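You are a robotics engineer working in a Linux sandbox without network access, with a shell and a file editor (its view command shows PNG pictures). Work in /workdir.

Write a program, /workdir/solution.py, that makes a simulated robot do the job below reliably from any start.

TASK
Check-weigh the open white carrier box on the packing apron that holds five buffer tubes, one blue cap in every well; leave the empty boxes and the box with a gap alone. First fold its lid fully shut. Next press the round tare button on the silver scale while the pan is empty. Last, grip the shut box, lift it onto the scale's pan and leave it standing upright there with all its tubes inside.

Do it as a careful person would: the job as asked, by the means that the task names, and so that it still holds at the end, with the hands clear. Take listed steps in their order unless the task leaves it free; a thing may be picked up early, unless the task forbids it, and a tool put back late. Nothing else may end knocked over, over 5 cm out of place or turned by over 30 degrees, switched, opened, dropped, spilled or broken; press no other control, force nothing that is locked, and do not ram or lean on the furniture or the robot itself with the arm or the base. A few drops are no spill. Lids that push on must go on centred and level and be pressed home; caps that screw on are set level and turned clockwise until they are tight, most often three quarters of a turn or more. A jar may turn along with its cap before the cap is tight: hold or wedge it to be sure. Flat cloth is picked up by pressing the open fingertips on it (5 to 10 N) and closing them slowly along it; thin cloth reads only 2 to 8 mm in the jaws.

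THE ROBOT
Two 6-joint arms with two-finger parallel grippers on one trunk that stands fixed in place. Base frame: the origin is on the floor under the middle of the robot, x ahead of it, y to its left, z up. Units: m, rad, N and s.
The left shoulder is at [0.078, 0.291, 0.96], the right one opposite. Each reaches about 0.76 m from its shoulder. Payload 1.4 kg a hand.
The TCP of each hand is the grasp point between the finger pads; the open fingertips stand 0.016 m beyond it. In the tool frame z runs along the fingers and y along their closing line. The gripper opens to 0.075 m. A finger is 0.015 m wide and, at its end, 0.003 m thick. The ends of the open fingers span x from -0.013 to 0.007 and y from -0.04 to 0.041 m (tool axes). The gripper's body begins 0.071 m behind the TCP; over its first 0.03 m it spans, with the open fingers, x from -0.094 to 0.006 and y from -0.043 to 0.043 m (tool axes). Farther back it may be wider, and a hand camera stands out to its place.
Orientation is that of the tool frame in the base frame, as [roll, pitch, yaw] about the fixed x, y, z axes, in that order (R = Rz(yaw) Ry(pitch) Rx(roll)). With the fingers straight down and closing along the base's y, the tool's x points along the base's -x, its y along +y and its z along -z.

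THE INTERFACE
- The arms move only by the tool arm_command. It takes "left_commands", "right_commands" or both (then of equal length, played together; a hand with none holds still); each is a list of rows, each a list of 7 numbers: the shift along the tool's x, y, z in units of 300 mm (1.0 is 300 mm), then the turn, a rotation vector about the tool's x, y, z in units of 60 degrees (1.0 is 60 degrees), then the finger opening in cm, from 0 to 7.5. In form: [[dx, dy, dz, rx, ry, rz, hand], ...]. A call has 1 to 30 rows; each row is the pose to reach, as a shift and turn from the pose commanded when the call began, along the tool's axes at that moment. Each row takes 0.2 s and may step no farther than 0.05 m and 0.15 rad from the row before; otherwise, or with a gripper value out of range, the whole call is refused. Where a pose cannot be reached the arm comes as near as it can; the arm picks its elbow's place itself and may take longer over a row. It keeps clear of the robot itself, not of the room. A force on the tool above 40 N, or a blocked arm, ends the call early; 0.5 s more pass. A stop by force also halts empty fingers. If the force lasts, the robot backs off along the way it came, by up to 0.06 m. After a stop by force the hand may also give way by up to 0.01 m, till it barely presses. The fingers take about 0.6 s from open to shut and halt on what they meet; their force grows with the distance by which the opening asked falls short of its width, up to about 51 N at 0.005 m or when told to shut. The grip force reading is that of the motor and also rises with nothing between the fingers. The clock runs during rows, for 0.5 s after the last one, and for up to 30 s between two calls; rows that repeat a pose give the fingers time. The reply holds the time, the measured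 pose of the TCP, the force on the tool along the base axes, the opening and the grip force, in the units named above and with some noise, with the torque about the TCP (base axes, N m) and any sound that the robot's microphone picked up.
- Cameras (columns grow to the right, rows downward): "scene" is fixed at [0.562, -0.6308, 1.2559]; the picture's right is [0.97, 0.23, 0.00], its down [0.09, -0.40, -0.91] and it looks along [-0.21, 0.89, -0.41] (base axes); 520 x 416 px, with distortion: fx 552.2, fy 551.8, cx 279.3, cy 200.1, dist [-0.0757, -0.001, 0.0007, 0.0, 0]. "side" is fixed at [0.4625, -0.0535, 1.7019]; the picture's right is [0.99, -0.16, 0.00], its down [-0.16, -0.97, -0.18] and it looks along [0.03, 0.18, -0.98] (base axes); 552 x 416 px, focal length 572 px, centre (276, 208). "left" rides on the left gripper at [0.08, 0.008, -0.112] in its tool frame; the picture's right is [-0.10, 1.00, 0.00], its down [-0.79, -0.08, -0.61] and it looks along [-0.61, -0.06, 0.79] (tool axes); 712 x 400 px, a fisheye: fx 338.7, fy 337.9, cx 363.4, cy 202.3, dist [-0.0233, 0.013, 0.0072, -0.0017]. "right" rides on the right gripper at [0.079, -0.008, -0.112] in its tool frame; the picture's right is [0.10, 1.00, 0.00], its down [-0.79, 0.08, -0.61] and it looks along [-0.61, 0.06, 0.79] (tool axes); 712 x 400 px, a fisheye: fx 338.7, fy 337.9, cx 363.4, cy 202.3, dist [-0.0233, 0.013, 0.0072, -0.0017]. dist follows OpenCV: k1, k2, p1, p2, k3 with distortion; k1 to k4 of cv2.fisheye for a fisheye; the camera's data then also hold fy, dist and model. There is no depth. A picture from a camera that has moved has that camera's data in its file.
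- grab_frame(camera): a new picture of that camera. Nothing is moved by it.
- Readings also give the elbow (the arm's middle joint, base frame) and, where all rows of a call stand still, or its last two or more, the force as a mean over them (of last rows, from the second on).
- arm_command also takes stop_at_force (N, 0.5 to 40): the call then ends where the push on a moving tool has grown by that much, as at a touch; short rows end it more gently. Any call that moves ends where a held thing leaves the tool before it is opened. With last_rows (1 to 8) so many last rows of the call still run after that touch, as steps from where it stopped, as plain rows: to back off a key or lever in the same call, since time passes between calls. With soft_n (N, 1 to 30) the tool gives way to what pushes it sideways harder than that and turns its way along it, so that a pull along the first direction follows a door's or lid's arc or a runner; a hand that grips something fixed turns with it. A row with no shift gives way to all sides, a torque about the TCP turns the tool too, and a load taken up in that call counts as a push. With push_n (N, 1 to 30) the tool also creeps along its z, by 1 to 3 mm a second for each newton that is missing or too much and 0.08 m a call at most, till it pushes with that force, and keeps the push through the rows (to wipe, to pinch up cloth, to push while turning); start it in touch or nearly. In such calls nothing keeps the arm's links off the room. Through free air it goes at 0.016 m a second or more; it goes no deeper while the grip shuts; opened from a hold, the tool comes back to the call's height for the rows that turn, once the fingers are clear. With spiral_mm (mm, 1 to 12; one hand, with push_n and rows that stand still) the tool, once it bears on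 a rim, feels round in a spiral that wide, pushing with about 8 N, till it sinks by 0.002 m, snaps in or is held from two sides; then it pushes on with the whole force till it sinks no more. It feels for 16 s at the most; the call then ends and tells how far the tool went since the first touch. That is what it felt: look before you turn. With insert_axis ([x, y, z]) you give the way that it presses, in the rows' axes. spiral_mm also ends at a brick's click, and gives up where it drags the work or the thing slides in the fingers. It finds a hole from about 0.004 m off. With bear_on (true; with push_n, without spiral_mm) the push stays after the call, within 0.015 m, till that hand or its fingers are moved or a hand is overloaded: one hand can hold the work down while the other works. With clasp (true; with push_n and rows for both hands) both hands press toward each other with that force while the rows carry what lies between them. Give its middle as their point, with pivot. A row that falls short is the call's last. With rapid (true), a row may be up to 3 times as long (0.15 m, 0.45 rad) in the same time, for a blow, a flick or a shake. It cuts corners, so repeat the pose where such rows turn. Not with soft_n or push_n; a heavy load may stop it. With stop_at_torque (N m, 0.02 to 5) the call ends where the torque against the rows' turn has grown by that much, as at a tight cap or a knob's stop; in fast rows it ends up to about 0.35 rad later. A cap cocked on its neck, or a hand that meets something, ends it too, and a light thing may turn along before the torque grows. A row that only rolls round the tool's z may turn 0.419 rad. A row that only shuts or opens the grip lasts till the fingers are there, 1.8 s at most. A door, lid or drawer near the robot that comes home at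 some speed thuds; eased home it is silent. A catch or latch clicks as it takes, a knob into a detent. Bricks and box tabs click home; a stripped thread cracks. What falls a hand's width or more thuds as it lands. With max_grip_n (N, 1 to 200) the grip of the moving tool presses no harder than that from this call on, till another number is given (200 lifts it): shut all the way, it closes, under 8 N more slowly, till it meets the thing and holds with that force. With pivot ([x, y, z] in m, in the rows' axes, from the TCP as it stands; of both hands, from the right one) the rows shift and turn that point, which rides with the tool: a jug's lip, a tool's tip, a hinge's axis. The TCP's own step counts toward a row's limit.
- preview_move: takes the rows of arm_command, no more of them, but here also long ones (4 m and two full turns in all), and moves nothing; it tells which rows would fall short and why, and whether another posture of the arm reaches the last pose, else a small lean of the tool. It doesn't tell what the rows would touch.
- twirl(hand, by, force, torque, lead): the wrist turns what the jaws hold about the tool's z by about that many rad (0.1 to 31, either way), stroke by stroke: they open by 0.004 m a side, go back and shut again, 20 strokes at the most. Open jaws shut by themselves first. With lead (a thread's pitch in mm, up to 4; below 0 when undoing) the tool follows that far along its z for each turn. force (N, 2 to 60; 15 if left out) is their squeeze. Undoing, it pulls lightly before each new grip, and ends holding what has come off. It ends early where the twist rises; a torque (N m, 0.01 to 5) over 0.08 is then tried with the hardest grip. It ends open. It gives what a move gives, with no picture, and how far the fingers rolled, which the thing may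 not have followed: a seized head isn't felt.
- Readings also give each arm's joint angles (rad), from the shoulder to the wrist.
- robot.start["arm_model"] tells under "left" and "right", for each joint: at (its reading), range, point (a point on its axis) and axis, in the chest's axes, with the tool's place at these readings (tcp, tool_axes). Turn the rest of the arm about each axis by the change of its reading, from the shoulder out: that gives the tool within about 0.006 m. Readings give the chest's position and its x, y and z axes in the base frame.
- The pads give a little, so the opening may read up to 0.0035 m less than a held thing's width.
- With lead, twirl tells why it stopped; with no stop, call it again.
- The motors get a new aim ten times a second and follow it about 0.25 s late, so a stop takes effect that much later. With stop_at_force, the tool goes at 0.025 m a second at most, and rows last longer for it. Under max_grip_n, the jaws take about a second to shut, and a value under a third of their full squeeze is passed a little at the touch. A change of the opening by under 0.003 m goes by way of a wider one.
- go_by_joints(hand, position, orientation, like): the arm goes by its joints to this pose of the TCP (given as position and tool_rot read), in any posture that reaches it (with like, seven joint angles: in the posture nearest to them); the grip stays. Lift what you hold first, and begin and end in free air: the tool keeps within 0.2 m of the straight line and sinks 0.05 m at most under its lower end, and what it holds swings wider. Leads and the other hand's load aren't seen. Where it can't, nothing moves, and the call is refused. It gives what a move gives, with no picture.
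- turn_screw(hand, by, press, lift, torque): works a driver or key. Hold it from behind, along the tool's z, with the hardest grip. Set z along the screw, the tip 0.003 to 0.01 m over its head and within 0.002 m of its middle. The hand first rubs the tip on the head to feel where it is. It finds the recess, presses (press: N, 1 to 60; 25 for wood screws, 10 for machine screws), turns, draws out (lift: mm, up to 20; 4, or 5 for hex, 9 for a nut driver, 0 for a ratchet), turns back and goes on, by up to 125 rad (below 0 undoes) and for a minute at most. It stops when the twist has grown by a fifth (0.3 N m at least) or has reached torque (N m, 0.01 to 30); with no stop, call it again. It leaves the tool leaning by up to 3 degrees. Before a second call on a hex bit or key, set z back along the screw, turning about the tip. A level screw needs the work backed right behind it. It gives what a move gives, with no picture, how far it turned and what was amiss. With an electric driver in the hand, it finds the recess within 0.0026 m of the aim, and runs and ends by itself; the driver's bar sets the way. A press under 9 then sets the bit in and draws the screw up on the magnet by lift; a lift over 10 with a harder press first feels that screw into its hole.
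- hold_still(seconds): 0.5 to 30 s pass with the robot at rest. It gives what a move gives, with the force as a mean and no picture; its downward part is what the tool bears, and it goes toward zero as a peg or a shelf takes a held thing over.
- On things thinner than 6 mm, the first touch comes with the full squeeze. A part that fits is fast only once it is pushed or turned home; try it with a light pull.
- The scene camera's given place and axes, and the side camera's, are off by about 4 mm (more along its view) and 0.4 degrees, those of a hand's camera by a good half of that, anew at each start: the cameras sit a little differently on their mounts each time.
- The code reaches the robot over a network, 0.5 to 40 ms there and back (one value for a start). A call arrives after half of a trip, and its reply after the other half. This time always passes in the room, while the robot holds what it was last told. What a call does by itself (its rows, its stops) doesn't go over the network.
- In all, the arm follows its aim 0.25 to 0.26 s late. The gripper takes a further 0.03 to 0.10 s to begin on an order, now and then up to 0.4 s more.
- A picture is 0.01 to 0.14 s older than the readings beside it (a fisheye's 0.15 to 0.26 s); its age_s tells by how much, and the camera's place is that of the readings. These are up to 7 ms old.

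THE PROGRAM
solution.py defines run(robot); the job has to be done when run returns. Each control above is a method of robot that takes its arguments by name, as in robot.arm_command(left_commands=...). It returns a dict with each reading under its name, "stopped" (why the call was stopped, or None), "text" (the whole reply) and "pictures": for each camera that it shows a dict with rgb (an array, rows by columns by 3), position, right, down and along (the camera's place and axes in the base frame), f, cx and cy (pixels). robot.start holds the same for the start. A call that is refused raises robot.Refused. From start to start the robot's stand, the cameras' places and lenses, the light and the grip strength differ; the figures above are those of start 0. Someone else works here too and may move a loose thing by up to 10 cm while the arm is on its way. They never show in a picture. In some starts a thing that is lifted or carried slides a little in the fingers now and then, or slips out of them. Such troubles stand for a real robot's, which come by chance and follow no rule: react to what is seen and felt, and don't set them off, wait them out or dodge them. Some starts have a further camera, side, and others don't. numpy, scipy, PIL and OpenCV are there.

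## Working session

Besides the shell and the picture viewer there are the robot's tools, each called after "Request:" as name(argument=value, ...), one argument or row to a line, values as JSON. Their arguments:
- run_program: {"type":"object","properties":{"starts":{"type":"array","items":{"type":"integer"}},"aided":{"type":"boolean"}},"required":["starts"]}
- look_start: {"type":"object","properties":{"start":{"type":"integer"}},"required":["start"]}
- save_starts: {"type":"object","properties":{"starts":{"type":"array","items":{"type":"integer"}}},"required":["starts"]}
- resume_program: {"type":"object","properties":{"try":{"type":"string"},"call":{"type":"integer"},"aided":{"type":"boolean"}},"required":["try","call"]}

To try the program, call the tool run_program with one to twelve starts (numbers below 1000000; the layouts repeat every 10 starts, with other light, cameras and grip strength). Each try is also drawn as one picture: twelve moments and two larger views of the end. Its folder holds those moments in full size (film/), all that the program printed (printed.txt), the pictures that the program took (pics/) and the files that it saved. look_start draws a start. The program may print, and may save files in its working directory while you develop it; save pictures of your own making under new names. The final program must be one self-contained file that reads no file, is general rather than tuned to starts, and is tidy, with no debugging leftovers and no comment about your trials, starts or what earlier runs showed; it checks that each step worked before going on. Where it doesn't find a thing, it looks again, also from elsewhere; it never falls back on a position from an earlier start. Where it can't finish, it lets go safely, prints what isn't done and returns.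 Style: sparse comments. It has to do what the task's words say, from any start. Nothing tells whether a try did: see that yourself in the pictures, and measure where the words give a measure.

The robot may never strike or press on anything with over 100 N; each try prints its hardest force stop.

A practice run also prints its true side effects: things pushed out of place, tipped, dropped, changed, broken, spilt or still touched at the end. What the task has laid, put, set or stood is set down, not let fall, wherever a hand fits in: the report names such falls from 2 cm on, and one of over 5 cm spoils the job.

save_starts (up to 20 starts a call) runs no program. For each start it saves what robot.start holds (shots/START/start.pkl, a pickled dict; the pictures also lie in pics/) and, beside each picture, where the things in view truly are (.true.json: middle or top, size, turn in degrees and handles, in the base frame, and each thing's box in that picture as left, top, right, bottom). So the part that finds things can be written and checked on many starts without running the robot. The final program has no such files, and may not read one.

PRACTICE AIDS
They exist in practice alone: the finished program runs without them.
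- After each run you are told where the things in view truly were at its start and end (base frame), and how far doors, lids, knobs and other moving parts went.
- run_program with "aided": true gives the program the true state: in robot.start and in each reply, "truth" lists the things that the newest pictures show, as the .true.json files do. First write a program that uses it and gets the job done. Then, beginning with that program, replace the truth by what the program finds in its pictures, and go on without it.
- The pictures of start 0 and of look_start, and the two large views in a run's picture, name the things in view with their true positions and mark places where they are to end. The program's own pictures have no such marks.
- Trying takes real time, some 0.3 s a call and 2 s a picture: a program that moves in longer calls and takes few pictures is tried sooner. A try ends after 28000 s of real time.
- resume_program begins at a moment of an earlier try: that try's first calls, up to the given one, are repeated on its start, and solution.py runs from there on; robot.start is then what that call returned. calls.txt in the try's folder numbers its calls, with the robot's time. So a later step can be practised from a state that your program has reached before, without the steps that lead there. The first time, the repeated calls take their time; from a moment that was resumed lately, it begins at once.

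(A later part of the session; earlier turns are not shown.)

```bash
cd /workdir && cat src/a_geom.py src/b_box.py
```

```text
from functools import lru_cache

import cv2
import numpy as np
from scipy.ndimage import map_coordinates
from scipy.spatial.transform import Rotation

BENCH = 0.82
BOX_L, BOX_W, BOX_H = 0.080, 0.022, 0.051
LID_W, FLAP_W = 0.0217, 0.0095
CAP_PITCH, CAP_R, CAP_DEPTH = 0.015, 0.0063, 0.002
STRIPE_Z, STRIPE_L, STRIPE_W = -0.0232, 0.064, 0.003
SCALE_H, SCALE_L, SCALE_W, SCALE_CORNER = 0.018, 0.155, 0.140, 0.019
BUTTON, BUTTON_R = np.array([-0.058, -0.045, 0.003]), 0.009
DISPLAY, DISPLAY_HALF = np.array([-0.0585, 0.0, 0.0]), (0.012, 0.0295)
PAN = np.array([0.018, 0.0, 0.0])
UP = np.array([0.0, 0.0, 1.0])


def rot(v):
    return cv2.Rodrigues(np.asarray(v, float))[0]


def rotvec(R):
    return Rotation.from_matrix(R).as_rotvec()


def turn_z(deg):
    return rot([0, 0, np.radians(deg)])


def heading(v):
    return np.degrees(np.arctan2(v[1], v[0]))


def wrap(deg, period=360.0):
    return (deg + period / 2) % period - period / 2


def norm(v):
    return float(np.linalg.norm(v))


def tool_axes(yaw, tilt):
    """Fingers down, swung by tilt toward the heading yaw, closing level."""
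    return turn_z(yaw) @ rot([0, -np.radians(tilt), 0]) @ np.diag([-1.0, 1.0, -1.0])


class Pose:
    def __init__(self, p, R):
        self.p, self.R = np.array(p, float), np.array(R, float)

    def __call__(self, points):
        return np.asarray(points, float) @ self.R.T + self.p

    def __mul__(self, other):
        return Pose(self(other.p), self.R @ other.R)

    def inverse(self):
        return Pose(-self.R.T @ self.p, self.R.T)

    def nudged(self, x):
        return Pose(self.p + x[:3], rot(x[3:6]) @ self.R)

    def toward(self, other):
        return np.r_[other.p - self.p, rotvec(other.R @ self.R.T)]

    def moved(self, shift):
        return Pose(self.p + shift, self.R)

    @property
    def yaw(self):
        return heading(self.R[:, 0])

    @property
    def lean(self):
        return np.degrees(np.arccos(np.clip(self.R[2, 2], -1, 1)))


class View:
    """One picture with its camera."""

    def __init__(self, picture):
        self.data = picture
        self.eye = np.array(picture["position"], float)
        axes = np.array([picture[k] for k in ("right", "down", "along")], float)
        self.axes = Rotation.from_matrix(axes).as_matrix()
        self.rgb = np.asarray(picture["rgb"], np.float32)
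        self.logs = np.log(cv2.GaussianBlur(self.rgb, (0, 0), 0.7) + 25.0)
        self.gray = self.logs.mean(2)
        self.slope = np.hypot(*np.gradient(blur(self.gray, 0.7)))
        self.blue = self.logs[..., 2] - self.logs[..., :2].mean(2)
        self.free = np.ones(self.gray.shape, np.float32)

    def project(self, points):
        c = self.data
        X = (np.asarray(points, float) - self.eye) @ self.axes.T
        k = c.get("dist", np.zeros(5))
        if c.get("model") == "fisheye":
            r = np.maximum(np.hypot(X[..., 0], X[..., 1]), 1e-9)
            a = np.arctan2(r, X[..., 2])
            s = np.minimum(a, 1.3) ** 2
            g = a * (1 + s * (k[0] + s * (k[1] + s * (k[2] + s * k[3])))) / r
            x, y = X[..., 0] * g, X[..., 1] * g
        else:
            depth = np.maximum(X[..., 2], 1e-3)
            x, y = X[..., 0] / depth, X[..., 1] / depth
            s = np.minimum(x * x + y * y, 1.0)
            g = 1 + s * (k[0] + s * (k[1] + s * k[4]))
            x, y = (x * g + 2 * k[2] * x * y + k[3] * (s + 2 * x * x),
                    y * g + 2 * k[3] * x * y + k[2] * (s + 2 * y * y))
        return np.stack([c["cx"] + c["f"] * x, c["cy"] + c.get("fy", c["f"]) * y], -1)

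    @staticmethod
    def sample(image, uv, outside=np.nan):
        return map_coordinates(image, [uv[..., 1], uv[..., 0]], order=1, cval=outside)

    def at(self, image, points, outside=np.nan):
        return self.sample(image, self.project(points), outside)

    def plan(self, z, low, high, cell):
        """Pixel maps that show the level z from straight above; rows run along x."""
        x, y = np.meshgrid(np.arange(low[0], high[0], cell), np.arange(low[1], high[1], cell), indexing="ij")
        points = np.stack([x, y, np.full_like(x, z)], -1)
        return points, self.project(points).astype(np.float32)


def warp(image, uv):
    return cv2.remap(image, uv[..., 0], uv[..., 1], cv2.INTER_LINEAR, borderMode=cv2.BORDER_REPLICATE)


def blur(image, sigma):
    return cv2.GaussianBlur(image, (0, 0), sigma)


def shifted(image, d):
    M = np.float32([[1, 0, -d[1]], [0, 1, -d[0]]])
    return cv2.warpAffine(image, M, image.shape[::-1], borderMode=cv2.BORDER_REPLICATE)


def cap_rows(view, low, high, count=3):
    """Likeliest places of five blue caps in a row, as poses of the box's mouth."""
    cell = 0.002
    points, uv = view.plan(BENCH + BOX_H - CAP_DEPTH, low, high, cell)
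    seen = view.sample(view.free, uv, 0.0).astype(np.float32)
    blue, gray = warp(view.blue, uv), warp(view.gray, uv)
    blue = blur(blue - np.median(blue[seen > 0.5]) if seen.any() else blue, 1.2)
    red = warp(view.logs[..., 0] - view.logs[..., 1], uv)
    lavender = blue - 2 * np.maximum(-blur(red, 1.2) - 0.05, 0)
    gray = blur(gray, 0.8)
    best = np.full(blue.shape, -9.0, np.float32)
    best_yaw = np.zeros(blue.shape)
    for yaw in range(-90, 90, 5):
        along = turn_z(yaw)[:2, 0] / cell
        across = turn_z(yaw)[:2, 1] / cell
        for scale in (0.88, 1.0, 1.13):
            side = np.maximum(shifted(lavender, across * 0.014 * scale), shifted(lavender, -across * 0.014 * scale))
            walls = (shifted(gray, across * 0.008 * scale) + shifted(gray, -across * 0.008 * scale)) / 2
            cap = (np.minimum(lavender - np.maximum(side, 0), 0.15) + 0.1 * np.clip(gray - walls, -0.5, 0.5)) * seen
            caps = np.array([shifted(cap, along * k * CAP_PITCH * scale) for k in range(-2, 3)])
            beyond = sum(np.maximum(shifted(lavender, along * k * CAP_PITCH * scale), 0) for k in (-3.2, 3.2))
            score = (caps.min(0) + caps.mean(0)) / 2 - 0.3 * beyond
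            best_yaw[score > best] = yaw
            best = np.maximum(best, score)
    found = []
    for _ in range(count):
        i, j = np.unravel_index(best.argmax(), best.shape)
        found.append((float(best[i, j]), Pose(points[i, j] + CAP_DEPTH * UP, turn_z(best_yaw[i, j]))))
        cv2.circle(best, (int(j), int(i)), int(0.03 / cell), -9.0, -1)
    return found


class Outline:
    """Short pieces of a model's edges.

    A sign of +1 says that it is brighter toward `side`, 0 leaves that open. A piece shows if one of its faces does
    and no screen hides it. Screens are panels of the carton, each given by two points of its cross-section.
    """

    SAMPLES = np.linspace(-0.5, 0.5, 5)

    def __init__(self, screens=()):
        self.pieces, self.blanks, self.screens = [], [], screens

    def line(self, name, a, b, side, sign=0, piece=0.009, faces=(UP, UP)):
        a, b = np.array(a, float), np.array(b, float)
        n = max(1, round(norm(b - a) / piece))
        for k in range(n):
            t = 0.06 + 0.88 * (k + 0.5 + 0.8 * self.SAMPLES) / n
            self.pieces.append((name, a + t[:, None] * (b - a), [side] * len(t), sign, faces))

    def arc(self, name, centre, radius, sign, pieces=6, start=0.0, sweep=2 * np.pi):
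        for k in range(pieces):
            a = start + sweep * (k + 0.5 + 0.8 * self.SAMPLES) / pieces
            out = np.stack([np.cos(a), np.sin(a), 0 * a], -1)
            self.pieces.append((name, centre + radius * out, out, sign, (UP, UP)))

    def blank(self, middle, u, v, normal):
        grid = square(1.0, 0.25, 0.0)[:, :2]
        self.blanks.append((middle + grid @ np.array([u, v]), normal))

    def done(self):
        self.names, self.points, self.sides, self.signs, self.faces = map(np.array, zip(*self.pieces))
        return self

    def facing(self, eyes):
        """Which pieces show to eyes at these places in the model's frame."""
        middles = self.points[:, 2]
        rays = np.asarray(eyes)[..., None, :] - middles
        rays /= np.linalg.norm(rays, axis=-1, keepdims=True)
        shown = (rays[..., None, :] * self.faces).sum(-1).max(-1) > 0.05
        for a, b in self.screens:
            normal = np.cross((1, 0, 0), b - a)
            way = (a - middles) @ normal / (rays @ normal + 1e-12)
            hit = middles + way[..., None] * rays
            share = (hit - a) @ (b - a) / norm(b - a) ** 2
            shown &= ~((way > 0.001) & (abs(share - 0.5) < 0.5) & (abs(hit[..., 0]) < BOX_L / 2))
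        return shown


class Fit:
    """A model's pose in a picture. The score, 0 to 1, tells how well the picture bears out its edges and blank faces."""

    def __init__(self, view, outline, pose, support, weight):
        self.view, self.pose = view, pose
        self.outline, self.support, self.weight = outline, support, weight  #dev
        self.score = float(support.sum() / max(weight.sum(), 1))
        eye = pose.inverse()(view.eye)
        for points, normal in outline.blanks:
            ray = eye - points.mean(0)
            if ray @ normal > 0.15 * norm(ray):
                free = view.at(view.free, pose(points), 0.0) > 0.9
                plain = view.at(view.slope, pose(points), 1.0)[free] < 0.025
                self.score *= (plain.sum() + 0.7 * 5) / (len(plain) + 5)


def best_fit(view, outline, guesses, shift_sd, turn_sd):
    return max((fit_outline(view, outline, pose, shift_sd, turn_sd) for pose in guesses), key=lambda fit: fit.score, default=None)


class EdgeMap:
    """Tells quickly where a picture has an edge of a given direction within `spread` pixels."""

    BINS = 12

    def __init__(self, view, spread):
        self.view = view
        gy, gx = np.gradient(blur(view.gray, 0.7))
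        clear = cv2.erode(view.free, np.ones((3, 3), np.uint8))
        near = cv2.getStructuringElement(cv2.MORPH_ELLIPSE, (2 * spread + 1, 2 * spread + 1))
        self.maps = []
        for a in np.arange(self.BINS) * np.pi / self.BINS:
            across, along = abs(gy * np.cos(a) - gx * np.sin(a)), abs(gx * np.cos(a) + gy * np.sin(a))
            edge = np.clip((across - 2 * along - 0.004) / 0.025, 0, 1).astype(np.float32) * clear
            self.maps.append(np.maximum(blur(cv2.dilate(blur(edge, 0.8), near), 1.0), 0.3 * (1 - view.free)))
        self.maps = np.array(self.maps)
        self.busy = blur(np.clip((view.slope - 0.012) / 0.03, 0, 1), 2.0) * clear

    def along(self, outline, origins, R):
        uv = self.view.project(origins[:, None, None] + outline.points[:, [0, -1]] @ R.T)
        d, (u, v) = uv[:, :, 1] - uv[:, :, 0], np.moveaxis(uv.mean(2).round().astype(int), -1, 0)
        k = np.round(np.arctan2(d[..., 1], d[..., 0]) * self.BINS / np.pi).astype(int) % self.BINS
        rows, cols = self.busy.shape
        inside = (u >= 0) & (u < cols) & (v >= 0) & (v < rows)
        facing = outline.facing((self.view.eye - origins) @ R)
        return (np.where(inside, self.maps[k, v % rows, u % cols], 0.2) * facing).sum(1) / np.maximum(facing.sum(1), 1)

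    def clutter(self, points):
        return self.view.at(self.busy, points, 0.5).mean(-1)


def edge_profiles(view, outline, pose, reach):
    """Brightness slope across each piece of the outline, over offsets of up to `reach` pixels."""
    uv = view.project(pose(outline.points))
    tangent = np.gradient(uv, axis=1)
    normal = np.stack([-tangent[..., 1], tangent[..., 0]], -1)
    normal /= np.maximum(np.linalg.norm(normal, axis=-1, keepdims=True), 1e-9)
    toward = view.project(pose(outline.points + 1e-3 * outline.sides)) - uv
    normal *= np.where((normal * toward).sum(-1, keepdims=True) < 0, -1, 1)
    offsets = np.arange(-reach - 1, reach + 1.01, 0.5)
    where = uv[:, :, None] + normal[:, :, None] * offsets[:, None]
    values = view.sample(view.gray, where).mean(1)
    slope = np.nan_to_num(values[:, 4:] - values[:, :-4])
    free = view.sample(view.free, where, 0.0).min(1)[:, 2:-2] > 0.9
    facing = outline.facing(pose.inverse()(view.eye))
    slope *= free * facing[:, None]
    signs = outline.signs[:, None]
    strength = np.where(signs == 0, np.abs(slope), np.maximum(slope * signs, 0))
    return uv, normal, offsets[2:-2], strength, facing * (0.3 + 0.7 * free[:, free.shape[1] // 2])


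def clarity(slope):
    return np.clip((slope - 0.012) / 0.06, 0, 1)


def fit_outline(view, outline, guess, shift_sd, turn_sd):
    """Moves a model's pose till its edges lie on those of the picture. The guess's spreads are along its own axes."""
    pose, axes = guess, np.kron(np.eye(2), guess.R)
    prior = axes / np.r_[np.broadcast_to(shift_sd, 3), np.radians(np.broadcast_to(turn_sd, 3))] ** 2 @ axes.T
    for reach in (7, 5, 4, 3, 2, 2, 2):
        uv, normal, offsets, strength, weight = edge_profiles(view, outline, pose, reach)
        peak = (np.sqrt(strength) * np.exp(-0.5 * (offsets / reach) ** 2)).argmax(1)
        rows = np.arange(len(peak))
        for _ in range(3):
            peak = np.clip(peak, 1, len(offsets) - 2)
            peak = peak + np.array([strength[rows, peak + k] for k in (-1, 0, 1)]).argmax(0) - 1
        inside = (peak > 0) & (peak < len(offsets) - 1)
        peak = np.clip(peak, 1, len(offsets) - 2)
        a, b, c = (strength[rows, peak + k] for k in (-1, 0, 1))
        target = offsets[peak] + 0.25 * np.clip((c - a) / np.maximum(2 * b - a - c, 1e-6), -1, 1)
        trust = clarity(b) * inside
        steps = np.diag([1e-4] * 3 + [1e-3] * 3)
        J = np.stack([((view.project(pose.nudged(s)(outline.points)) - uv) * normal).sum(-1).mean(1) / s.sum()
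                      for s in steps], 1)
        away = guess.toward(pose)
        x, scale = np.zeros(6), float(reach)
        for _ in range(6):
            w = trust / (1 + ((target - J @ x) / scale) ** 2) ** 2 / (0.3 * reach) ** 2
            x = np.linalg.solve(J.T @ (J * w[:, None]) + prior, J.T @ (w * target) - prior @ away)
            scale = max(0.7 * scale, 0.4 * reach)
        pose = pose.nudged(x)
    miss = target - J @ x
    return Fit(view, outline, pose, trust * np.exp(-0.5 * (miss / 0.8) ** 2), weight)


@lru_cache(None)
def box_outline(lid):
    """Edges of the carton with its lid at this angle. Origin: middle of the mouth; y points toward the hinge."""
    a, b, h = BOX_L / 2, BOX_W / 2, BOX_H
    hinge, front, length = np.array([0, b, 0]), np.array([0, -b, 0]), np.array([a, 0, 0])
    swung = rot([-np.radians(lid), 0, 0])
    brim, outside = hinge + swung @ (0, -LID_W, 0), swung @ UP
    lip = brim - FLAP_W * outside
    o = Outline([(hinge, brim), (brim, lip), (front, front - h * UP), (hinge, hinge - h * UP)])
    for s in (-1, 1):
        end, flank = np.array([s, 0, 0]), np.array([0, s, 0])
        o.line("foot", (s * a, -b, -h), (s * a, b, -h), -UP, faces=(end, end))
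        o.line("foot", (-a, s * b, -h), (a, s * b, -h), -UP, faces=(flank, flank))
        for t in (-1, 1):
            o.line("post", (s * a, t * b, -h), (s * a, t * b, 0), (s, t, 0), faces=(end, (0, t, 0)))
        z, slanted = STRIPE_Z + s * STRIPE_W / 2, (0, -0.3, 0)
        o.line("stripe", (-STRIPE_L / 2, -b, z), (STRIPE_L / 2, -b, z), s * UP, 1, 0.016, (slanted, slanted))
        o.line("lid", hinge + s * length, brim + s * length, end, piece=0.006, faces=(UP, end))
        o.blank(s * length - h / 2 * UP, (0, b - 0.004, 0), (0, 0, h / 2 - 0.005), end)
        if lid > 5:
            i, j = a - 0.0006, b - 0.0006
            o.line("rim", (s * i, -j, 0), (s * i, j, 0), end, 1, 0.005)
        if lid > 25:
            o.line("rim", (-i, s * j, 0), (i, s * j, 0), flank, 1)
    o.line("lid", brim - length, brim + length, brim - hinge)
    if lid < 25:
        o.blank((hinge + brim) / 2, 0.8 * length, 0.25 * (brim - hinge), outside)
    if lid < 70:
        o.line("lid", hinge - length, hinge + length, hinge, faces=(outside, (0, 1, 0)))
    if lid > 25:
        o.line("lid", lip - 0.9 * length, lip + 0.9 * length, -outside)
        for k in range(-2, 3):
            o.arc("cap", np.array([k * CAP_PITCH, 0, -CAP_DEPTH]), CAP_R, -1)
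    return o.done()


def cap_blues(view, box):
    """How much bluer than the carton's end wall each of the five wells is."""
    spots = np.array([[x, y, -CAP_DEPTH] for x in (-0.002, 0, 0.002) for y in (-0.002, 0, 0.002)])
    wells = [np.median(view.at(view.blue, box(spots + (k * CAP_PITCH, 0, 0)), 0.0)) for k in range(-2, 3)]
    end = np.sign(box.inverse()(view.eye)[0]) * BOX_L / 2
    wall = view.at(view.blue, box([[end, y, -0.006] for y in np.linspace(-0.006, 0.006, 5)]), 0.0)
    return np.array(wells) - np.median(wall)


def lid_gap(view, box):
    """The lid's angle in degrees, up to about 45, from the dark wedge under it at the near end."""
    angles, radii = np.meshgrid(np.arange(-30, 55, 0.5), np.linspace(0.012, 0.018, 7))
    end = np.full_like(radii, np.sign(box.inverse()(view.eye)[0]) * BOX_L / 2)
    points = box(np.stack([end, BOX_W / 2 - radii * np.cos(np.radians(angles)), radii * np.sin(np.radians(angles))], -1))
    gray, blue = view.at(view.gray, points), view.at(view.blue, points)
    wall = angles < -15
    inside = np.maximum((np.median(gray[wall]) - gray - 0.08) / 0.35, (blue - np.median(blue[wall]) - 0.15) / 0.1)
    return float(0.5 * np.clip(inside, 0, 1).mean(0).sum())


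def lid_angle(view, box):
    """The lid's angle in degrees, as seen from well above the box."""
    def evidence(lid):
        strength, weight = edge_profiles(view, box_outline(lid), box, 1)[3:]
        return (clarity(strength.max(1)) - 0.5 * (weight > 0.5)).sum()

    lid = max(range(0, 131, 5), key=evidence)
    return lid if lid >= 50 else lid_gap(view, box)


def stripe_blue(view, box):
    """How much bluer than the front wall the stripe on it is."""
    xs, zs = np.meshgrid(np.linspace(-0.027, 0.027, 15), STRIPE_Z + np.linspace(-0.012, 0.012, 25))
    blue = np.median(view.at(view.blue, box(np.stack([xs, np.full_like(xs, -BOX_W / 2), zs], -1)), 0.0), 1)
    return float(blue[8:-8].max() - np.median(blue))


def likely_poses(view, outline, origins, rotations, apart, count):
    """Where the outline meets most edges, among the given origins and rotations."""
    edges = EdgeMap(view, 3)
    pixels = view.project(origins)
    trials = []
    for R in rotations:
        score = np.concatenate([edges.along(outline, part, R) for part in np.array_split(origins, len(origins) // 2000 + 1)])
        for _ in range(count):
            best = score.argmax()
            trials.append((score[best], Pose(origins[best], R)))
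            score[np.linalg.norm(pixels - pixels[best], axis=1) < apart] = 0
    return [pose for _, pose in sorted(trials, key=lambda t: -t[0])[:count]]


def square(reach, step, levels):
    span = np.arange(-round(reach / step), round(reach / step) + 1) * step
    return np.stack(np.meshgrid(span, span, levels), -1).reshape(-1, 3)


def search(view, outline, guess, reach, shift_sd=0.008, turn_sd=4.0):
    """The best fit of an outline within reach of the guess, across the line of sight."""
    distance = norm(guess.p - view.eye)
    sight = (guess.p - view.eye) / distance
    side = np.cross(sight, UP) / norm(np.cross(sight, UP))
    origins = guess.p + square(reach, 0.003, (-0.008, 0, 0.008)) @ np.array([side, np.cross(sight, side), sight])
    starts = likely_poses(view, outline, origins, [guess.R], 0.006 * view.data["f"] / distance, 4)
    return best_fit(view, outline, [guess] + starts, shift_sd, turn_sd)


def scan(view, outline, former, reach):
    """The best fit of an outline that may have been moved and turned on the bench since its former pose."""
    origins = former.p + square(reach, 0.004, (-0.012, 0.006, 0.024))
    starts = likely_poses(view, outline, origins, [turn_z(former.yaw + turn) for turn in range(-40, 41, 8)], 8, 12)
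    return best_fit(view, outline, starts, 0.012, 4.0)
```

```bash
cd /workdir && cat src/c_tips.py src/d_scale.py src/g_hand.py
```

```text
def fingertip_in(view, near):
    """Where the dark, upward-pointing fingertip ends in a hand camera's picture, or None."""
    fine, half = 4, 15
    rows, cols = np.mgrid[-half:half:1 / fine, -half:half:1 / fine]
    patch = view.sample(view.rgb.mean(2), np.stack([cols + near[0], rows + near[1]], -1))
    dark, ground = np.percentile(patch[-4 * fine:], 8), np.percentile(patch[:12 * fine], 30)
    if not ground - dark > 25:
        return None
    labels = cv2.connectedComponents((patch < (dark + ground) / 2).astype(np.uint8))[1]
    ys, xs = np.nonzero(labels == np.bincount(labels[-1][labels[-1] > 0]).argmax())
    depth = (ys - ys.min()) / fine
    neck = xs[(depth >= 2) & (depth < 5)]
    if ys.min() < 2 * fine or not neck.size or not 3 < np.ptp(neck) / fine < 13:
        return None
    return near + np.array([neck.mean(), ys.min()]) / fine - half


def mount_shift(view, tool, opening):
    """How far the camera sits from where it is said to, in tool axes, judged by the open fingertips."""
    tips = tool([[0.007, s * (opening / 2 + 0.0017), 0.016] for s in (-1, 1)])
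    expected = view.project(tips)
    seen = [fingertip_in(view, uv) for uv in expected]
    if any(uv is None for uv in seen):
        return None
    J = np.stack([(view.project(tips - 1e-4 * axis) - expected).ravel() / 1e-4 for axis in tool.R.T], 1)
    error = (np.array(seen) - expected).ravel()
    shift = np.linalg.lstsq(J, error, rcond=None)[0]
    return shift if norm(J @ shift - error) < 2.5 and norm(shift) < 0.009 else None


def mask_gripper(view, tool, opening):
    """Marks the part of a hand camera's picture that the gripper hides."""
    end = [(0.007, 0, 0.016), (0.007, 0.002, 0.016), (-0.005, 0, 0.016), (-0.005, 0.002, 0.016)]
    waist = [(0.007, 0, -0.011), (0.007, 0.007, -0.011), (-0.028, 0, -0.011)]
    root = [(0.007, 0.023, -0.043), (0.007, 0.025, -0.066), (0.007, 0, -0.07), (-0.06, 0, -0.06)]
    parts = [(np.array(part) + (0, opening / 2, 0)) * (1, s, 1) for s in (-1, 1) for part in (end + waist, waist + root)]
    parts.append([(0.007, y, z) for y in (-0.055, 0, 0.055) for z in (-0.061, -0.11)])
    hidden = np.zeros(view.gray.shape, np.uint8)
    for part in parts:
        cv2.fillConvexPoly(hidden, cv2.convexHull(view.project(tool(part)).round().astype(np.int32)), 1)
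    view.free = 1 - cv2.dilate(hidden, np.ones((7, 7), np.uint8)).astype(np.float32)


@lru_cache(None)
def scale_outline():
    """Origin: middle of the scale's top; x points away from the display."""
    o = Outline()
    a, b, r = SCALE_L / 2 - 0.001, SCALE_W / 2 - 0.001, SCALE_CORNER
    for s in (-1, 1):
        o.line("plate", (s * a, r - b, 0), (s * a, b - r, 0), (s, 0, 0), piece=0.016)
        o.line("plate", (r - a, s * b, 0), (a - r, s * b, 0), (0, s, 0), piece=0.016)
        for t in (-1, 1):
            start = np.arctan2(t, s) - np.pi / 4
            o.arc("plate", np.array([s * (a - r), t * (b - r), 0]), r, 0, 2, start, np.pi / 2)
    a, b = DISPLAY_HALF
    for s in (-1, 1):
        o.line("display", DISPLAY + (s * a, -b, 0), DISPLAY + (s * a, b, 0), (s, 0, 0))
        o.line("display", DISPLAY + (-a, s * b, 0), DISPLAY + (a, s * b, 0), (0, s, 0), piece=0.006)
    o.arc("button", BUTTON - 0.001 * UP, BUTTON_R, 1, 12)
    return o.done()


def dark_discs(view, low, high, count):
    """Likeliest places of the scale's dark button."""
    cell = 0.0015
    points, uv = view.plan(BENCH + SCALE_H + BUTTON[2], low, high, cell)
    gray = blur(warp(view.gray, uv), 1.0)
    seen = cv2.erode((view.sample(view.free, uv, 0.0) > 0.9).astype(np.uint8), np.ones((11, 11), np.uint8))

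    def ring(radius):
        return np.array([shifted(gray, turn_z(a)[:2, 0] * radius / cell) for a in range(0, 360, 30)])

    contrast = np.sort(ring(1.4 * BUTTON_R), 0)[2] - np.sort(ring(0.65 * BUTTON_R), 0)[-2]
    contrast = blur(contrast, 1.0) * seen
    found = []
    for _ in range(count):
        i, j = np.unravel_index(contrast.argmax(), contrast.shape)
        if contrast[i, j] > 0.03:
            found.append(points[i, j])
        cv2.circle(contrast, (int(j), int(i)), int(0.015 / cell), 0.0, -1)
    return found


def find_scale(view, low, high):
    """The best fit of the scale with its button in the given area, or None."""
    outline, edges = scale_outline(), EdgeMap(view, 3)
    blank = np.stack(np.meshgrid(np.linspace(-0.03, 0.045, 5), np.linspace(-0.05, 0.05, 6), 0.0), -1).reshape(-1, 3)
    guesses = []
    for button in dark_discs(view, low, high, 6):
        buttons = view.eye + (button - view.eye) * np.array([[0.88], [0.94], [1.0], [1.06], [1.13]])
        trials = []
        for yaw in range(-180, 180, 4):
            R = turn_z(yaw)
            origins = buttons - R @ BUTTON
            score = edges.along(outline, origins, R) - edges.clutter(origins[:, None] + blank @ R.T)
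            trials.append((score.max(), Pose(origins[score.argmax()], R)))
        for _ in range(2):
            guesses.append(max(trials, key=lambda t: t[0]))
            trials = [t for t in trials if abs(wrap(t[1].yaw - guesses[-1][1].yaw)) > 15]
    guesses.sort(key=lambda t: -t[0])
    return best_fit(view, outline, [pose for _, pose in guesses[:4]], 0.015, 4.0)


class Chain:
    """The arm's kinematics, for telling beforehand what it can reach."""

    LIVE = [0, 1, 3, 4, 5, 6]

    def __init__(self, start, side):
        model = start["arm_model"][side]
        self.at, self.range, self.point, self.axis = (
            np.array(model[k], float)[self.LIVE] for k in ("at", "range", "point", "axis"))
        self.axis /= np.linalg.norm(self.axis, axis=1)[:, None]
        self.point += start["chest position"]
        axes = Rotation.from_matrix(np.array(model["tool_axes"]).T).as_matrix()
        self.tool = Pose(np.add(model["tcp"], start["chest position"]), axes)

    def forward(self, q):
        link, axes, points = Pose(np.zeros(3), np.eye(3)), [], []
        for axis, point, angle in zip(self.axis, self.point, q - self.at):
            axes.append(link.R @ axis)
            points.append(link(point))
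            R = rot(axis * angle)
            link = link * Pose(point - R @ point, R)
        tool = link * self.tool
        return tool, np.vstack([np.cross(axes, tool.p - np.array(points)).T, np.transpose(axes)])

    def solve(self, pose, margin=0.0):
        """Joint angles for a pose, or None if it is out of reach."""
        low, high = self.range[:, 0] + margin, self.range[:, 1] - margin
        low[2] += 2 * margin
        weights = np.array([1, 1, 1, 0.2, 0.2, 0.2])
        q = np.array([0.4, 0.8, 1.0, 1.0, 1.57, 0.2])
        for _ in range(40):
            tool, J = self.forward(q)
            error = weights * tool.toward(pose)
            if norm(error) < 2e-5:
                return q
            J = J * weights[:, None]
            step = np.linalg.solve(J.T @ J + 1e-5 * np.eye(6), J.T @ error)
            q = np.clip(q + step * min(1, 0.3 / np.abs(step).max()), low, high)
        return None


LAG_BACK = np.array([-0.004, -0.015, -0.008, -0.005, -0.006, -0.004])
LAG_FORTH = np.array([0.003, 0.010, 0.007, 0.007, 0.007, 0.004])
TIP = np.array([0.007, 0.0, 0.016])


class Setback(Exception):
    """A step didn't go as planned; it can be tried again after a fresh look."""


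class Hand:
    """One arm. `slant` is the turn from the tool's read orientation to its true one, as level things show it."""

    def __init__(self, robot, side, readings):
        self.robot, self.side, self.readings = robot, side, readings
        self.out = 1 if side == "left" else -1
        self.chain = Chain(robot.start, side)
        self.aim = self.read
        self.grip = self.opening
        self.slant = np.eye(3)
        self.shifts = []

    @property
    def read(self):
        angles = self.readings[self.side + "_tool_rot"]
        return Pose(self.readings[self.side + "_position"], Rotation.from_euler("xyz", angles).as_matrix())

    @property
    def pose(self):
        return Pose(self.read.p, self.slant @ self.read.R)

    @property
    def opening(self):
        return self.readings[self.side + "_opening"]

    def holds(self, width):
        return self.grip < width and abs(self.opening - width) < 0.005

    def reaches(self, poses):
        return all(self.chain.solve(pose, 0.12) is not None for pose in poses)

    def send(self, aim, step=0.03, hold=0, **options):
        shift, turn = self.aim.R.T @ (aim.p - self.aim.p), rotvec(self.aim.R.T @ aim.R)
        n = int(np.clip(np.ceil(max(norm(shift) / step, norm(turn) / 0.11)), 1, 30 - hold))
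        grip = float(np.clip(100 * self.grip, 0, 7.5))
        rows = [[*(shift * k / n / 0.3).tolist(), *(turn * k / n / np.radians(60)).tolist(), grip]
                for k in [*range(1, n + 1), *[n] * hold]]
        reply = self.robot.arm_command(**{self.side + "_commands": rows}, **options)
        self.readings.update(reply)
        fell_short = any("out of reach" in key for key in reply)
        self.aim = self.read if reply["stopped"] or fell_short else aim
        if reply["stopped"]:
            raise Setback("the %s hand was stopped: %s" % (self.side, reply["stopped"]))
        return reply

    def go(self, goal, **options):
        """Moves to the goal, aiming each joint past it by the lag that its friction will leave."""
        goal = Pose(goal.p, self.slant.T @ goal.R)
        now, aimed, wanted = (self.chain.solve(pose) for pose in (self.read, self.aim, goal))
        if now is None or aimed is None or wanted is None:
            return self.send(goal, **options)
        way, lag = wanted - now, aimed - now
        moving = np.where(way > 0, np.maximum(lag, LAG_FORTH), np.minimum(lag, LAG_BACK))
        lag += (moving - lag) * np.clip(abs(way) / 0.006, 0, 1)
        lag = np.clip(lag, 2 * LAG_BACK, 2 * LAG_FORTH)
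        return self.send(goal.nudged(self.chain.forward(wanted)[1] @ lag), **options)

    def settle(self, goal, within=0.002, tries=3):
        for _ in range(tries):
            if norm(goal.p - self.read.p) < within:
                break
            self.go(goal, step=0.004)

    def set_grip(self, opening, hold=1, **options):
        self.grip = opening
        self.send(self.aim, hold=hold, **options)

    def push_down(self, depth):
        return self.send(self.aim.moved(-depth * UP), step=0.004)

    def rise(self, z, step=0.02):
        if self.read.p[2] < z - 0.003:
            self.send(self.aim.moved((z + 0.005 - self.aim.p[2]) * UP), step=step)

    def look(self):
        self.readings.update(self.robot.hold_still(seconds=0.5))
        view, tool = View(self.robot.grab_frame(camera=self.side)["pictures"][self.side]), self.read
        if self.opening > 0.07 and len(self.shifts) < 5:
            shift = mount_shift(view, tool, self.opening)
            if shift is not None:
                self.shifts.append(shift)
        if self.shifts:
            view.eye += tool.R @ np.median(self.shifts, 0)
        mask_gripper(view, tool, self.opening)
        view.eye = tool.p + self.slant @ (view.eye - tool.p)
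        view.axes = view.axes @ self.slant.T
        return view

    def level_by(self, thing):
        """Takes the seen lean of a thing that stands level for the wrist's own. Gives the thing's pose without it."""
        R = turn_z(thing.yaw) @ thing.R.T
        self.slant = R @ self.slant
        return Pose(self.read.p + R @ (thing.p - self.read.p), turn_z(thing.yaw))


def tip_at(point, R):
    return Pose(point - R @ TIP, R)
```

```bash
cd /workdir && cat src/h_job.py
```

```text
CLEAR = BENCH + 0.13
WIDE = 0.075
OPEN_LID, TUCK_LID, SHUT_LID = 120, 42, 2.0
GRIP_DEPTH, GRIP_FORCE, CARRY_GAP = 0.018, 15, 0.012
# Fingertip places (y, z) in the box's frame. The path rises at first, so that friction helps the lid over its top.
SWING = [(0.038, 0.001), (0.031, 0.006), (0.024, 0.011), (0.019, 0.014), (0.014, 0.015), (0.009, 0.015),
         (0.005, 0.014), (0.002, 0.010), (0.001, 0.007)]
LOOKOUTS = [(0.40, 0.14, 20), (0.43, 0.03, 25), (0.42, 0.25, 20), (0.33, 0.14, 15), (0.49, 0.14, 30)]
FOOT = np.array([0.0, 0.0, -BOX_H])


def facing_away(box):
    """The box's pose turned, if need be, so that its x points away from the robot."""
    return Pose(box.p, turn_z(wrap(box.yaw, 180)))


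def turned_round(box):
    return Pose(box.p, box.R @ turn_z(180))


def is_full(view, box):
    blues = cap_blues(view, box)
    return blues.min() > max(0.08, 0.55 * np.median(blues))


def grasp(box, x, z, tilt):
    away = facing_away(box)
    return Pose(away([x, 0, z]), tool_axes(away.yaw, tilt))


class Job:
    def __init__(self, robot):
        readings = dict(robot.start)
        self.hands = self.left, self.right = Hand(robot, "left", readings), Hand(robot, "right", readings)
        self.box = self.scale = None
        self.lid = OPEN_LID
        self.front_known = self.tared = False

    def other(self, hand):
        return self.right if hand is self.left else self.left

    def choose(self, hands, options, poses_for):
        """The first hand and option, by the options' order, whose poses are all within reach. Parks the other hand."""
        for option in options:
            for hand in hands:
                if hand.reaches(poses_for(hand, option)):
                    self.park(self.other(hand))
                    return hand, option
        raise Setback("it is out of reach")

    def park(self, hand):
        hand.rise(CLEAR)
        hand.grip = WIDE
        rest = Pose([0.31, 0.24 * hand.out, 1.03], tool_axes(0, 10))
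        if norm(hand.read.p - rest.p) > 0.04:
            hand.go(rest)

    def lookouts(self, first):
        """Yields hands and their views of the apron, from one place after another."""
        for hand in (first, self.other(first)):
            hand.rise(CLEAR)
            self.park(self.other(hand))
            for x, y, tilt in LOOKOUTS:
                hand.grip = WIDE
                hand.go(Pose([x, y * hand.out, 1.02], tool_axes(-10 * hand.out, tilt)), hold=1)
                yield hand, hand.look()

    def outline(self):
        return box_outline(5 * round(self.lid / 5))

    def open_box_in(self, view):
        for _, guess in cap_rows(view, (0.38, -0.2), (0.76, 0.36)):
            guesses = [guess, turned_round(guess)]
            if self.front_known:
                guesses = [min(guesses, key=lambda pose: abs(wrap(pose.yaw - self.box.yaw)))]
            fit = max((search(view, self.outline(), pose, 0.009) for pose in guesses), key=lambda fit: fit.score)
            note('open?', _, fit.score, cap_blues(view, fit.pose) * 100, fit.pose)  #dev
            if fit.score > 0.5 and is_full(view, fit.pose):
                return fit
        return None

    def find_box(self):
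        for hand, view in self.lookouts(self.left):
            if self.lid > 95:
                fit = self.open_box_in(view)
            else:
                fit = scan(view, self.outline(), Pose([*self.box.p[:2], BENCH + BOX_H], self.box.R), 0.12)
                note('scan?', self.lid, fit.score, fit.pose, truth=True)  #dev
            if fit and fit.score > 0.5:
                self.box = hand.level_by(fit.pose)
                return
        raise Setback("the box is not in sight")

    def see_box(self, view, reach, least=0.45, shift_sd=0.008, turn_sd=(3, 2, 3)):
        """The box's pose in this view. Views from well above it also renew the lid's angle."""
        fit = search(view, self.outline(), self.box, reach, shift_sd, turn_sd)
        eye = fit.pose.inverse()(view.eye)
        if fit.score > 0.3 and eye[2] > 0.2 * norm(eye):
            lid = lid_angle(view, fit.pose)
            fit = max(fit, search(view, box_outline(5 * round(lid / 5)), self.box, reach, shift_sd, turn_sd), key=lambda fit: fit.score)
            if fit.score > least:
                self.lid = lid_angle(view, fit.pose)
        note('box', fit.score, 'lid', self.lid, 'd', self.box.inverse()(fit.pose.p) * 1e3, np.degrees(rotvec(self.box.R.T @ fit.pose.R)), truth=True)  #dev
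        if fit.score <= least:
            raise Setback("the box is not where it was")
        return fit.pose

    def fix_box(self, hand, far=False):
        view = hand.look()
        self.box = hand.level_by(self.see_box(view, 0.03, turn_sd=4) if far else self.see_box(view, 0.012))
        return view

    def follow_box(self, hand):
        """Keeps track of the box while a finger is on it."""
        pose = self.box.inverse() * self.see_box(hand.look(), 0.009, 0.35, (0.004, 0.008, 0.004), (4, 1.5, 2))
        if abs(pose.R[1, 2]) > np.sin(np.radians(6)):
            raise Setback("the box began to tip")
        self.box = self.box.moved(self.box.R[:, 1] * pose(FOOT)[1])

    def over_lid(self, x, y, z, tilt):
        """Fingertip pose with the fingers leant over the lid, so that they bear on its brim: a push near the hinge tips the box."""
        t, away = np.radians(tilt), facing_away(self.box)
        swing = np.degrees(np.arcsin((0.577 * np.cos(t) - 0.19) / np.sin(t))) * np.sign(away.R[:, 1] @ self.box.R[:, 1])
        return tip_at(self.box([0, y, z]) + x * away.R[:, 0], tool_axes(away.yaw + swing, tilt))

    def find_front(self):
        """Tells the front wall, opposite the hinge, by its blue stripe."""
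        def aside(tilt):
            away = facing_away(self.box)
            turn = 25 * np.sign(away.R[:, 1] @ self.box.R[:, 1])
            return Pose(self.box([0, -0.025, 0.065]) - 0.05 * away.R[:, 0], tool_axes(away.yaw + turn, tilt))

        blues = []
        while len(blues) < 2:
            hand, tilt = self.choose(self.hands, range(35, 61, 5), lambda hand, t: [aside(t)])
            hand.go(aside(tilt), hold=1)
            view = hand.look()
            pose = self.see_box(view, 0.03, turn_sd=4)
            blues.append(stripe_blue(view, pose))
            note('front', hand.side, tilt, blues[-1] * 100, cap_blues(view, pose) * 100)  #dev
            self.box = hand.level_by(pose)
            if blues[-1] > 0.04:
                break
            self.box = turned_round(self.box)
        else:
            if blues[1] > blues[0]:
                self.box = turned_round(self.box)
        self.front_known = True

    def swing_lid(self):
        hand, tilt = self.choose(self.hands, range(40, 61, 5), lambda hand, t: [
            self.over_lid(0.012, y, z, t) for y in (-0.01, 0.045) for z in (-0.01, 0.05)])
        note('swing', hand.side, tilt)  #dev
        hand.grip = 0
        hand.go(self.over_lid(-0.035, 0.01, 0.06, tilt), hold=1)
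        self.fix_box(hand, far=True)
        hand.go(self.over_lid(-0.005, 0.047, 0.045, tilt))
        hand.go(self.over_lid(0.005, 0.049, 0.02, tilt), step=0.015)
        self.fix_box(hand)
        hand.go(self.over_lid(0.005, 0.048, -0.002, tilt), step=0.008)
        self.fix_box(hand)
        hand.settle(self.over_lid(0.005, 0.046, -0.004, tilt), 0.003)
        for y, z in SWING:
            hand.go(self.over_lid(0.005, y, z, tilt), step=0.003)
            note('tip', self.box.inverse()(hand.pose(TIP)) * 1e3)  #dev
            self.follow_box(hand)
            if self.lid < 34:
                break
        hand.rise(self.box.p[2] + 0.045, 0.01)
        hand.go(self.over_lid(-0.04, 0, 0.04, tilt))
        self.fix_box(hand)

    def tuck_lid(self):
        def tip(x, z, tilt, turn=0):
            away = facing_away(self.box)
            return tip_at(self.box([0, -0.002, z]) + x * away.R[:, 0], tool_axes(away.yaw + turn, tilt))

        hand, tilt = self.choose(self.hands, range(30, 61, 5), lambda hand, t: [tip(0.015, z, t) for z in (-0.025, 0.04)])
        note('tuck', hand.side, tilt)  #dev
        hand.grip = 0
        hand.go(tip(-0.035, 0.04, tilt))
        self.fix_box(hand, far=True)
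        if self.lid > TUCK_LID + 5:
            return
        hand.go(tip(-0.002, 0.022, tilt), step=0.01)
        self.fix_box(hand)
        hand.settle(tip(-0.002, 0.014, tilt), 0.002)
        for _ in range(10):
            reply = hand.push_down(0.004)
            note('push', self.box.inverse()(hand.pose(TIP)) * 1e3, (hand.aim.p - hand.read.p) * 1e3, reply.get('heard', ''))  #dev
            self.follow_box(hand)
            if self.lid < SHUT_LID:
                hand.push_down(0.008)
                note('push', self.box.inverse()(hand.pose(TIP)) * 1e3, (hand.aim.p - hand.read.p) * 1e3)  #dev
                break
        hand.rise(self.box.p[2] + 0.045, 0.008)
        hand.go(tip(-0.04, 0.035, max(tilt, 40), 15))
        self.fix_box(hand, far=True)

    def shut_lid(self):
        for _ in range(6):
            if self.lid < SHUT_LID:
                return
            if self.lid > TUCK_LID:
                self.swing_lid()
            else:
                self.tuck_lid()
        raise Setback("the lid doesn't stay shut")

    def find_scale(self):
        for hand, view in self.lookouts(self.right):
            fit = find_scale(view, (0.3, -0.4), (0.72, 0.2))
            note('scale?', fit and (fit.score, fit.pose))  #dev
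            if fit and fit.score > 0.52:
                self.scale = hand.level_by(fit.pose)
                return
        raise Setback("the scale is not in sight")

    def see_scale(self, view, reach):
        fit = search(view, scale_outline(), self.scale, reach)
        note('scale', fit.score, 'd', (fit.pose(BUTTON) - self.scale(BUTTON)) * 1e3, np.degrees(rotvec(self.scale.R.T @ fit.pose.R)))  #dev
        if fit.score < 0.45:
            raise Setback("the scale is not where it was")
        return fit.pose

    def fix_scale(self, hand, reach):
        self.scale = hand.level_by(self.see_scale(hand.look(), reach))

    def tare(self):
        def tip(hand, z, tilt):
            return tip_at(self.scale(BUTTON + z * UP), tool_axes(-20 * hand.out, tilt))

        hand, tilt = self.choose((self.right, self.left), range(10, 51, 5),
                                 lambda hand, t: [tip(hand, z, t).moved((0.02, 0, 0)) for z in (-0.02, 0.07)])
        note('tare', hand.side, tilt)  #dev
        hand.grip = 0
        for z, reach in ((0.06, 0.024), (0.025, 0.012), (0.012, 0.009)):
            hand.go(tip(hand, z, tilt), step=0.03 if z > 0.05 else 0.01)
            self.fix_scale(hand, reach)
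        hand.settle(tip(hand, 0.006, tilt), 0.0015, 4)
        for _ in range(9):
            reply = hand.push_down(0.003)
            note('push', (self.scale.inverse()(hand.pose(TIP)) - BUTTON) * 1e3, (hand.aim.p - hand.read.p) * 1e3, reply.get('heard', ''))  #dev
            if "click" in str(reply.get("heard")):
                hand.push_down(0.006)
                self.tared = True
                break
        hand.rise(CLEAR)
        if not self.tared:
            raise Setback("the tare button didn't click")

    def on_pan(self, hand, turn):
        """The box's pose on the pan, its length turned toward the pan's by `turn`."""
        yaw = wrap(self.scale.yaw, 180) - turn * hand.out
        return Pose(self.scale(PAN + BOX_H * UP), turn_z(yaw + self.box.yaw - facing_away(self.box).yaw))

    def pick_up(self, hand, tilt):
        hand.grip = 0.06
        hand.go(grasp(self.box, -0.05, 0.07, tilt))
        self.fix_box(hand, far=True)
        hand.go(grasp(self.box, -0.005, 0.035, tilt), step=0.015)
        self.fix_box(hand)
        if self.lid > SHUT_LID + 3:
            raise Setback("the lid is not shut")
        for z in (0.005, -GRIP_DEPTH):
            hand.go(grasp(self.box, 0, z, tilt), step=0.008)
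            self.box = self.box.moved(self.see_close(hand).p - self.box.p)
        hand.settle(grasp(self.box, 0, -GRIP_DEPTH, tilt), 0.0015)
        hand.set_grip(BOX_W + 0.012)
        hand.set_grip(0, hold=6, max_grip_n=GRIP_FORCE)
        note('gripped', hand.opening * 1e3, hand.readings[hand.side + '_finger_force'])  #dev
        if not hand.holds(BOX_W):
            raise Setback("the fingers missed the box")
        self.box = self.see_close(hand)
        return hand.pose.inverse() * self.box

    def see_close(self, hand):
        return self.see_box(hand.look(), 0.006, 0.35, (0.003, 0.005, 0.003), (1.5, 1, 2))

    def see_held(self, hand, held):
        """How the box now sits in the fingers, where it can only slide along the pads."""
        if not hand.holds(BOX_W):
            raise Setback("the box slipped out")
        self.box = hand.pose * held
        now = hand.pose.inverse() * self.see_box(hand.look(), 0.012, 0.3, (0.005, 0.001, 0.008), (0.5, 3, 0.5))
        note('held', hand.opening * 1e3, now.p * 1e3)  #dev
        change = held.toward(now)
        return now if norm(change[:3]) > 0.003 or norm(change[3:]) > 0.05 else held

    def carry(self, hand, held, goal, height):
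        """Takes the box over the goal in stages, with its mouth at the given height."""
        start = hand.pose * held
        start = Pose([*start.p[:2], height], turn_z(start.yaw))
        way = start.toward(Pose([*goal.p[:2], height], goal.R))
        for share in np.linspace(0, 1, 2 + int(norm(way[:3]) / 0.08)):
            self.box = start.nudged(share * way)
            hand.go(self.box * held.inverse(), step=0.012)
            held = self.see_held(hand, held)
        return held

    def set_down(self, hand, held, goal):
        for z in (0.005, 0, -0.004):
            hand.go(goal.moved(z * UP) * held.inverse(), step=0.004)
            note('down', ((hand.pose * held).p - goal.p) * 1e3, (hand.aim.p - hand.read.p) * 1e3)  #dev
            if z > 0:
                held = self.see_held(hand, held)
        self.box = goal
        hand.look(); note(truth=True)  #dev
        hand.set_grip(BOX_W + 0.012, hold=2)
        hand.set_grip(0.06)
        hand.go(hand.pose.moved(0.05 * UP - 0.02 * facing_away(goal).R[:, 0]), step=0.01)

    def weigh(self):
        def poses_for(hand, option):
            tilt, turn = option
            goal = self.on_pan(hand, turn).moved((0.008, -0.008 * hand.out, 0))
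            return [grasp(box, x, z, tilt) for box, x in ((self.box, 0.01), (goal, 0)) for z in (-GRIP_DEPTH, 0.03)]

        options = [(tilt, turn) for turn in (60, 50, 40, 30) for tilt in range(35, 52, 4)] + [(55, 35), (55, 0)]
        hand, (tilt, turn) = self.choose(self.hands, options, poses_for)
        note('weigh', hand.side, tilt, turn)  #dev
        hand.rise(CLEAR)
        hand.grip = WIDE
        hand.go(grasp(self.on_pan(hand, turn), -0.08, 0.07, 25))
        self.fix_scale(hand, 0.03)
        held = self.pick_up(hand, tilt)
        former, height = Pose(self.box.p, turn_z(self.box.yaw)), self.scale.p[2] + BOX_H + CARRY_GAP
        try:
            held = self.carry(hand, held, self.on_pan(hand, turn), height)
            for reach in (0.024, 0.009):
                self.fix_scale(hand, reach)
                hand.settle(self.on_pan(hand, turn).moved(CARRY_GAP * UP) * held.inverse(), 0.003, 2)
        except Setback:
            if hand.holds(BOX_W):
                self.set_down(hand, self.carry(hand, held, former, height), former)
            raise
        self.set_down(hand, held, self.on_pan(hand, turn))
        self.check(hand)

    def check(self, hand):
        hand.grip = WIDE
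        hand.go(grasp(self.box, -0.07, 0.06, 28))
        view = hand.look()
        box, scale = self.see_box(view, 0.021, turn_sd=4), self.see_scale(view, 0.021)
        eye, foot = scale.inverse()(view.eye), scale.inverse()(box(FOOT))
        off = eye + (foot - eye) * eye[2] / (eye[2] - foot[2]) - PAN
        note('check', off * 1e3, foot[2] * 1e3, (scale.inverse() * box).lean)  #dev
        self.box = hand.level_by(box)
        if abs(off[0]) > 0.013 or abs(off[1]) > 0.022 or (scale.inverse() * box).lean > 10:
            raise Setback("the box doesn't stand in the middle of the pan")
        if self.lid > SHUT_LID + 3:
            raise Setback("the lid is not shut")

    def work(self):
        self.find_box()
        if not self.front_known:
            self.find_front()
        self.shut_lid()
        self.find_scale()
        if not self.tared:
            self.tare()
        self.weigh()

    def withdraw(self):
        for hand in self.hands:
            if hand.holds(BOX_W):
                hand.set_grip(0.06)
            hand.rise(CLEAR, 0.012)
        for hand in self.hands:
            self.park(hand)

    def left_undone(self):
        steps = ["shutting the lid"] * (self.lid > SHUT_LID + 3) + ["taring the scale"] * (not self.tared)
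        return ", ".join(steps + ["standing the box on the pan"])


def run(robot):
    job = Job(robot)
    for hand in job.hands:
        hand.rise(1.0)
    done = False
    for _ in range(6):
        try:
            job.work()
            done = True
        except (Setback, robot.Refused) as why:
            print("Setback:", why)
            note('SETBACK', why)  #dev
        try:
            job.withdraw()
        except (Setback, robot.Refused) as why:
            print("Setback:", why)
        if done:
            print("Done: the shut box stands on the tared scale.")
            return
    print("Not done:", job.left_undone())
```

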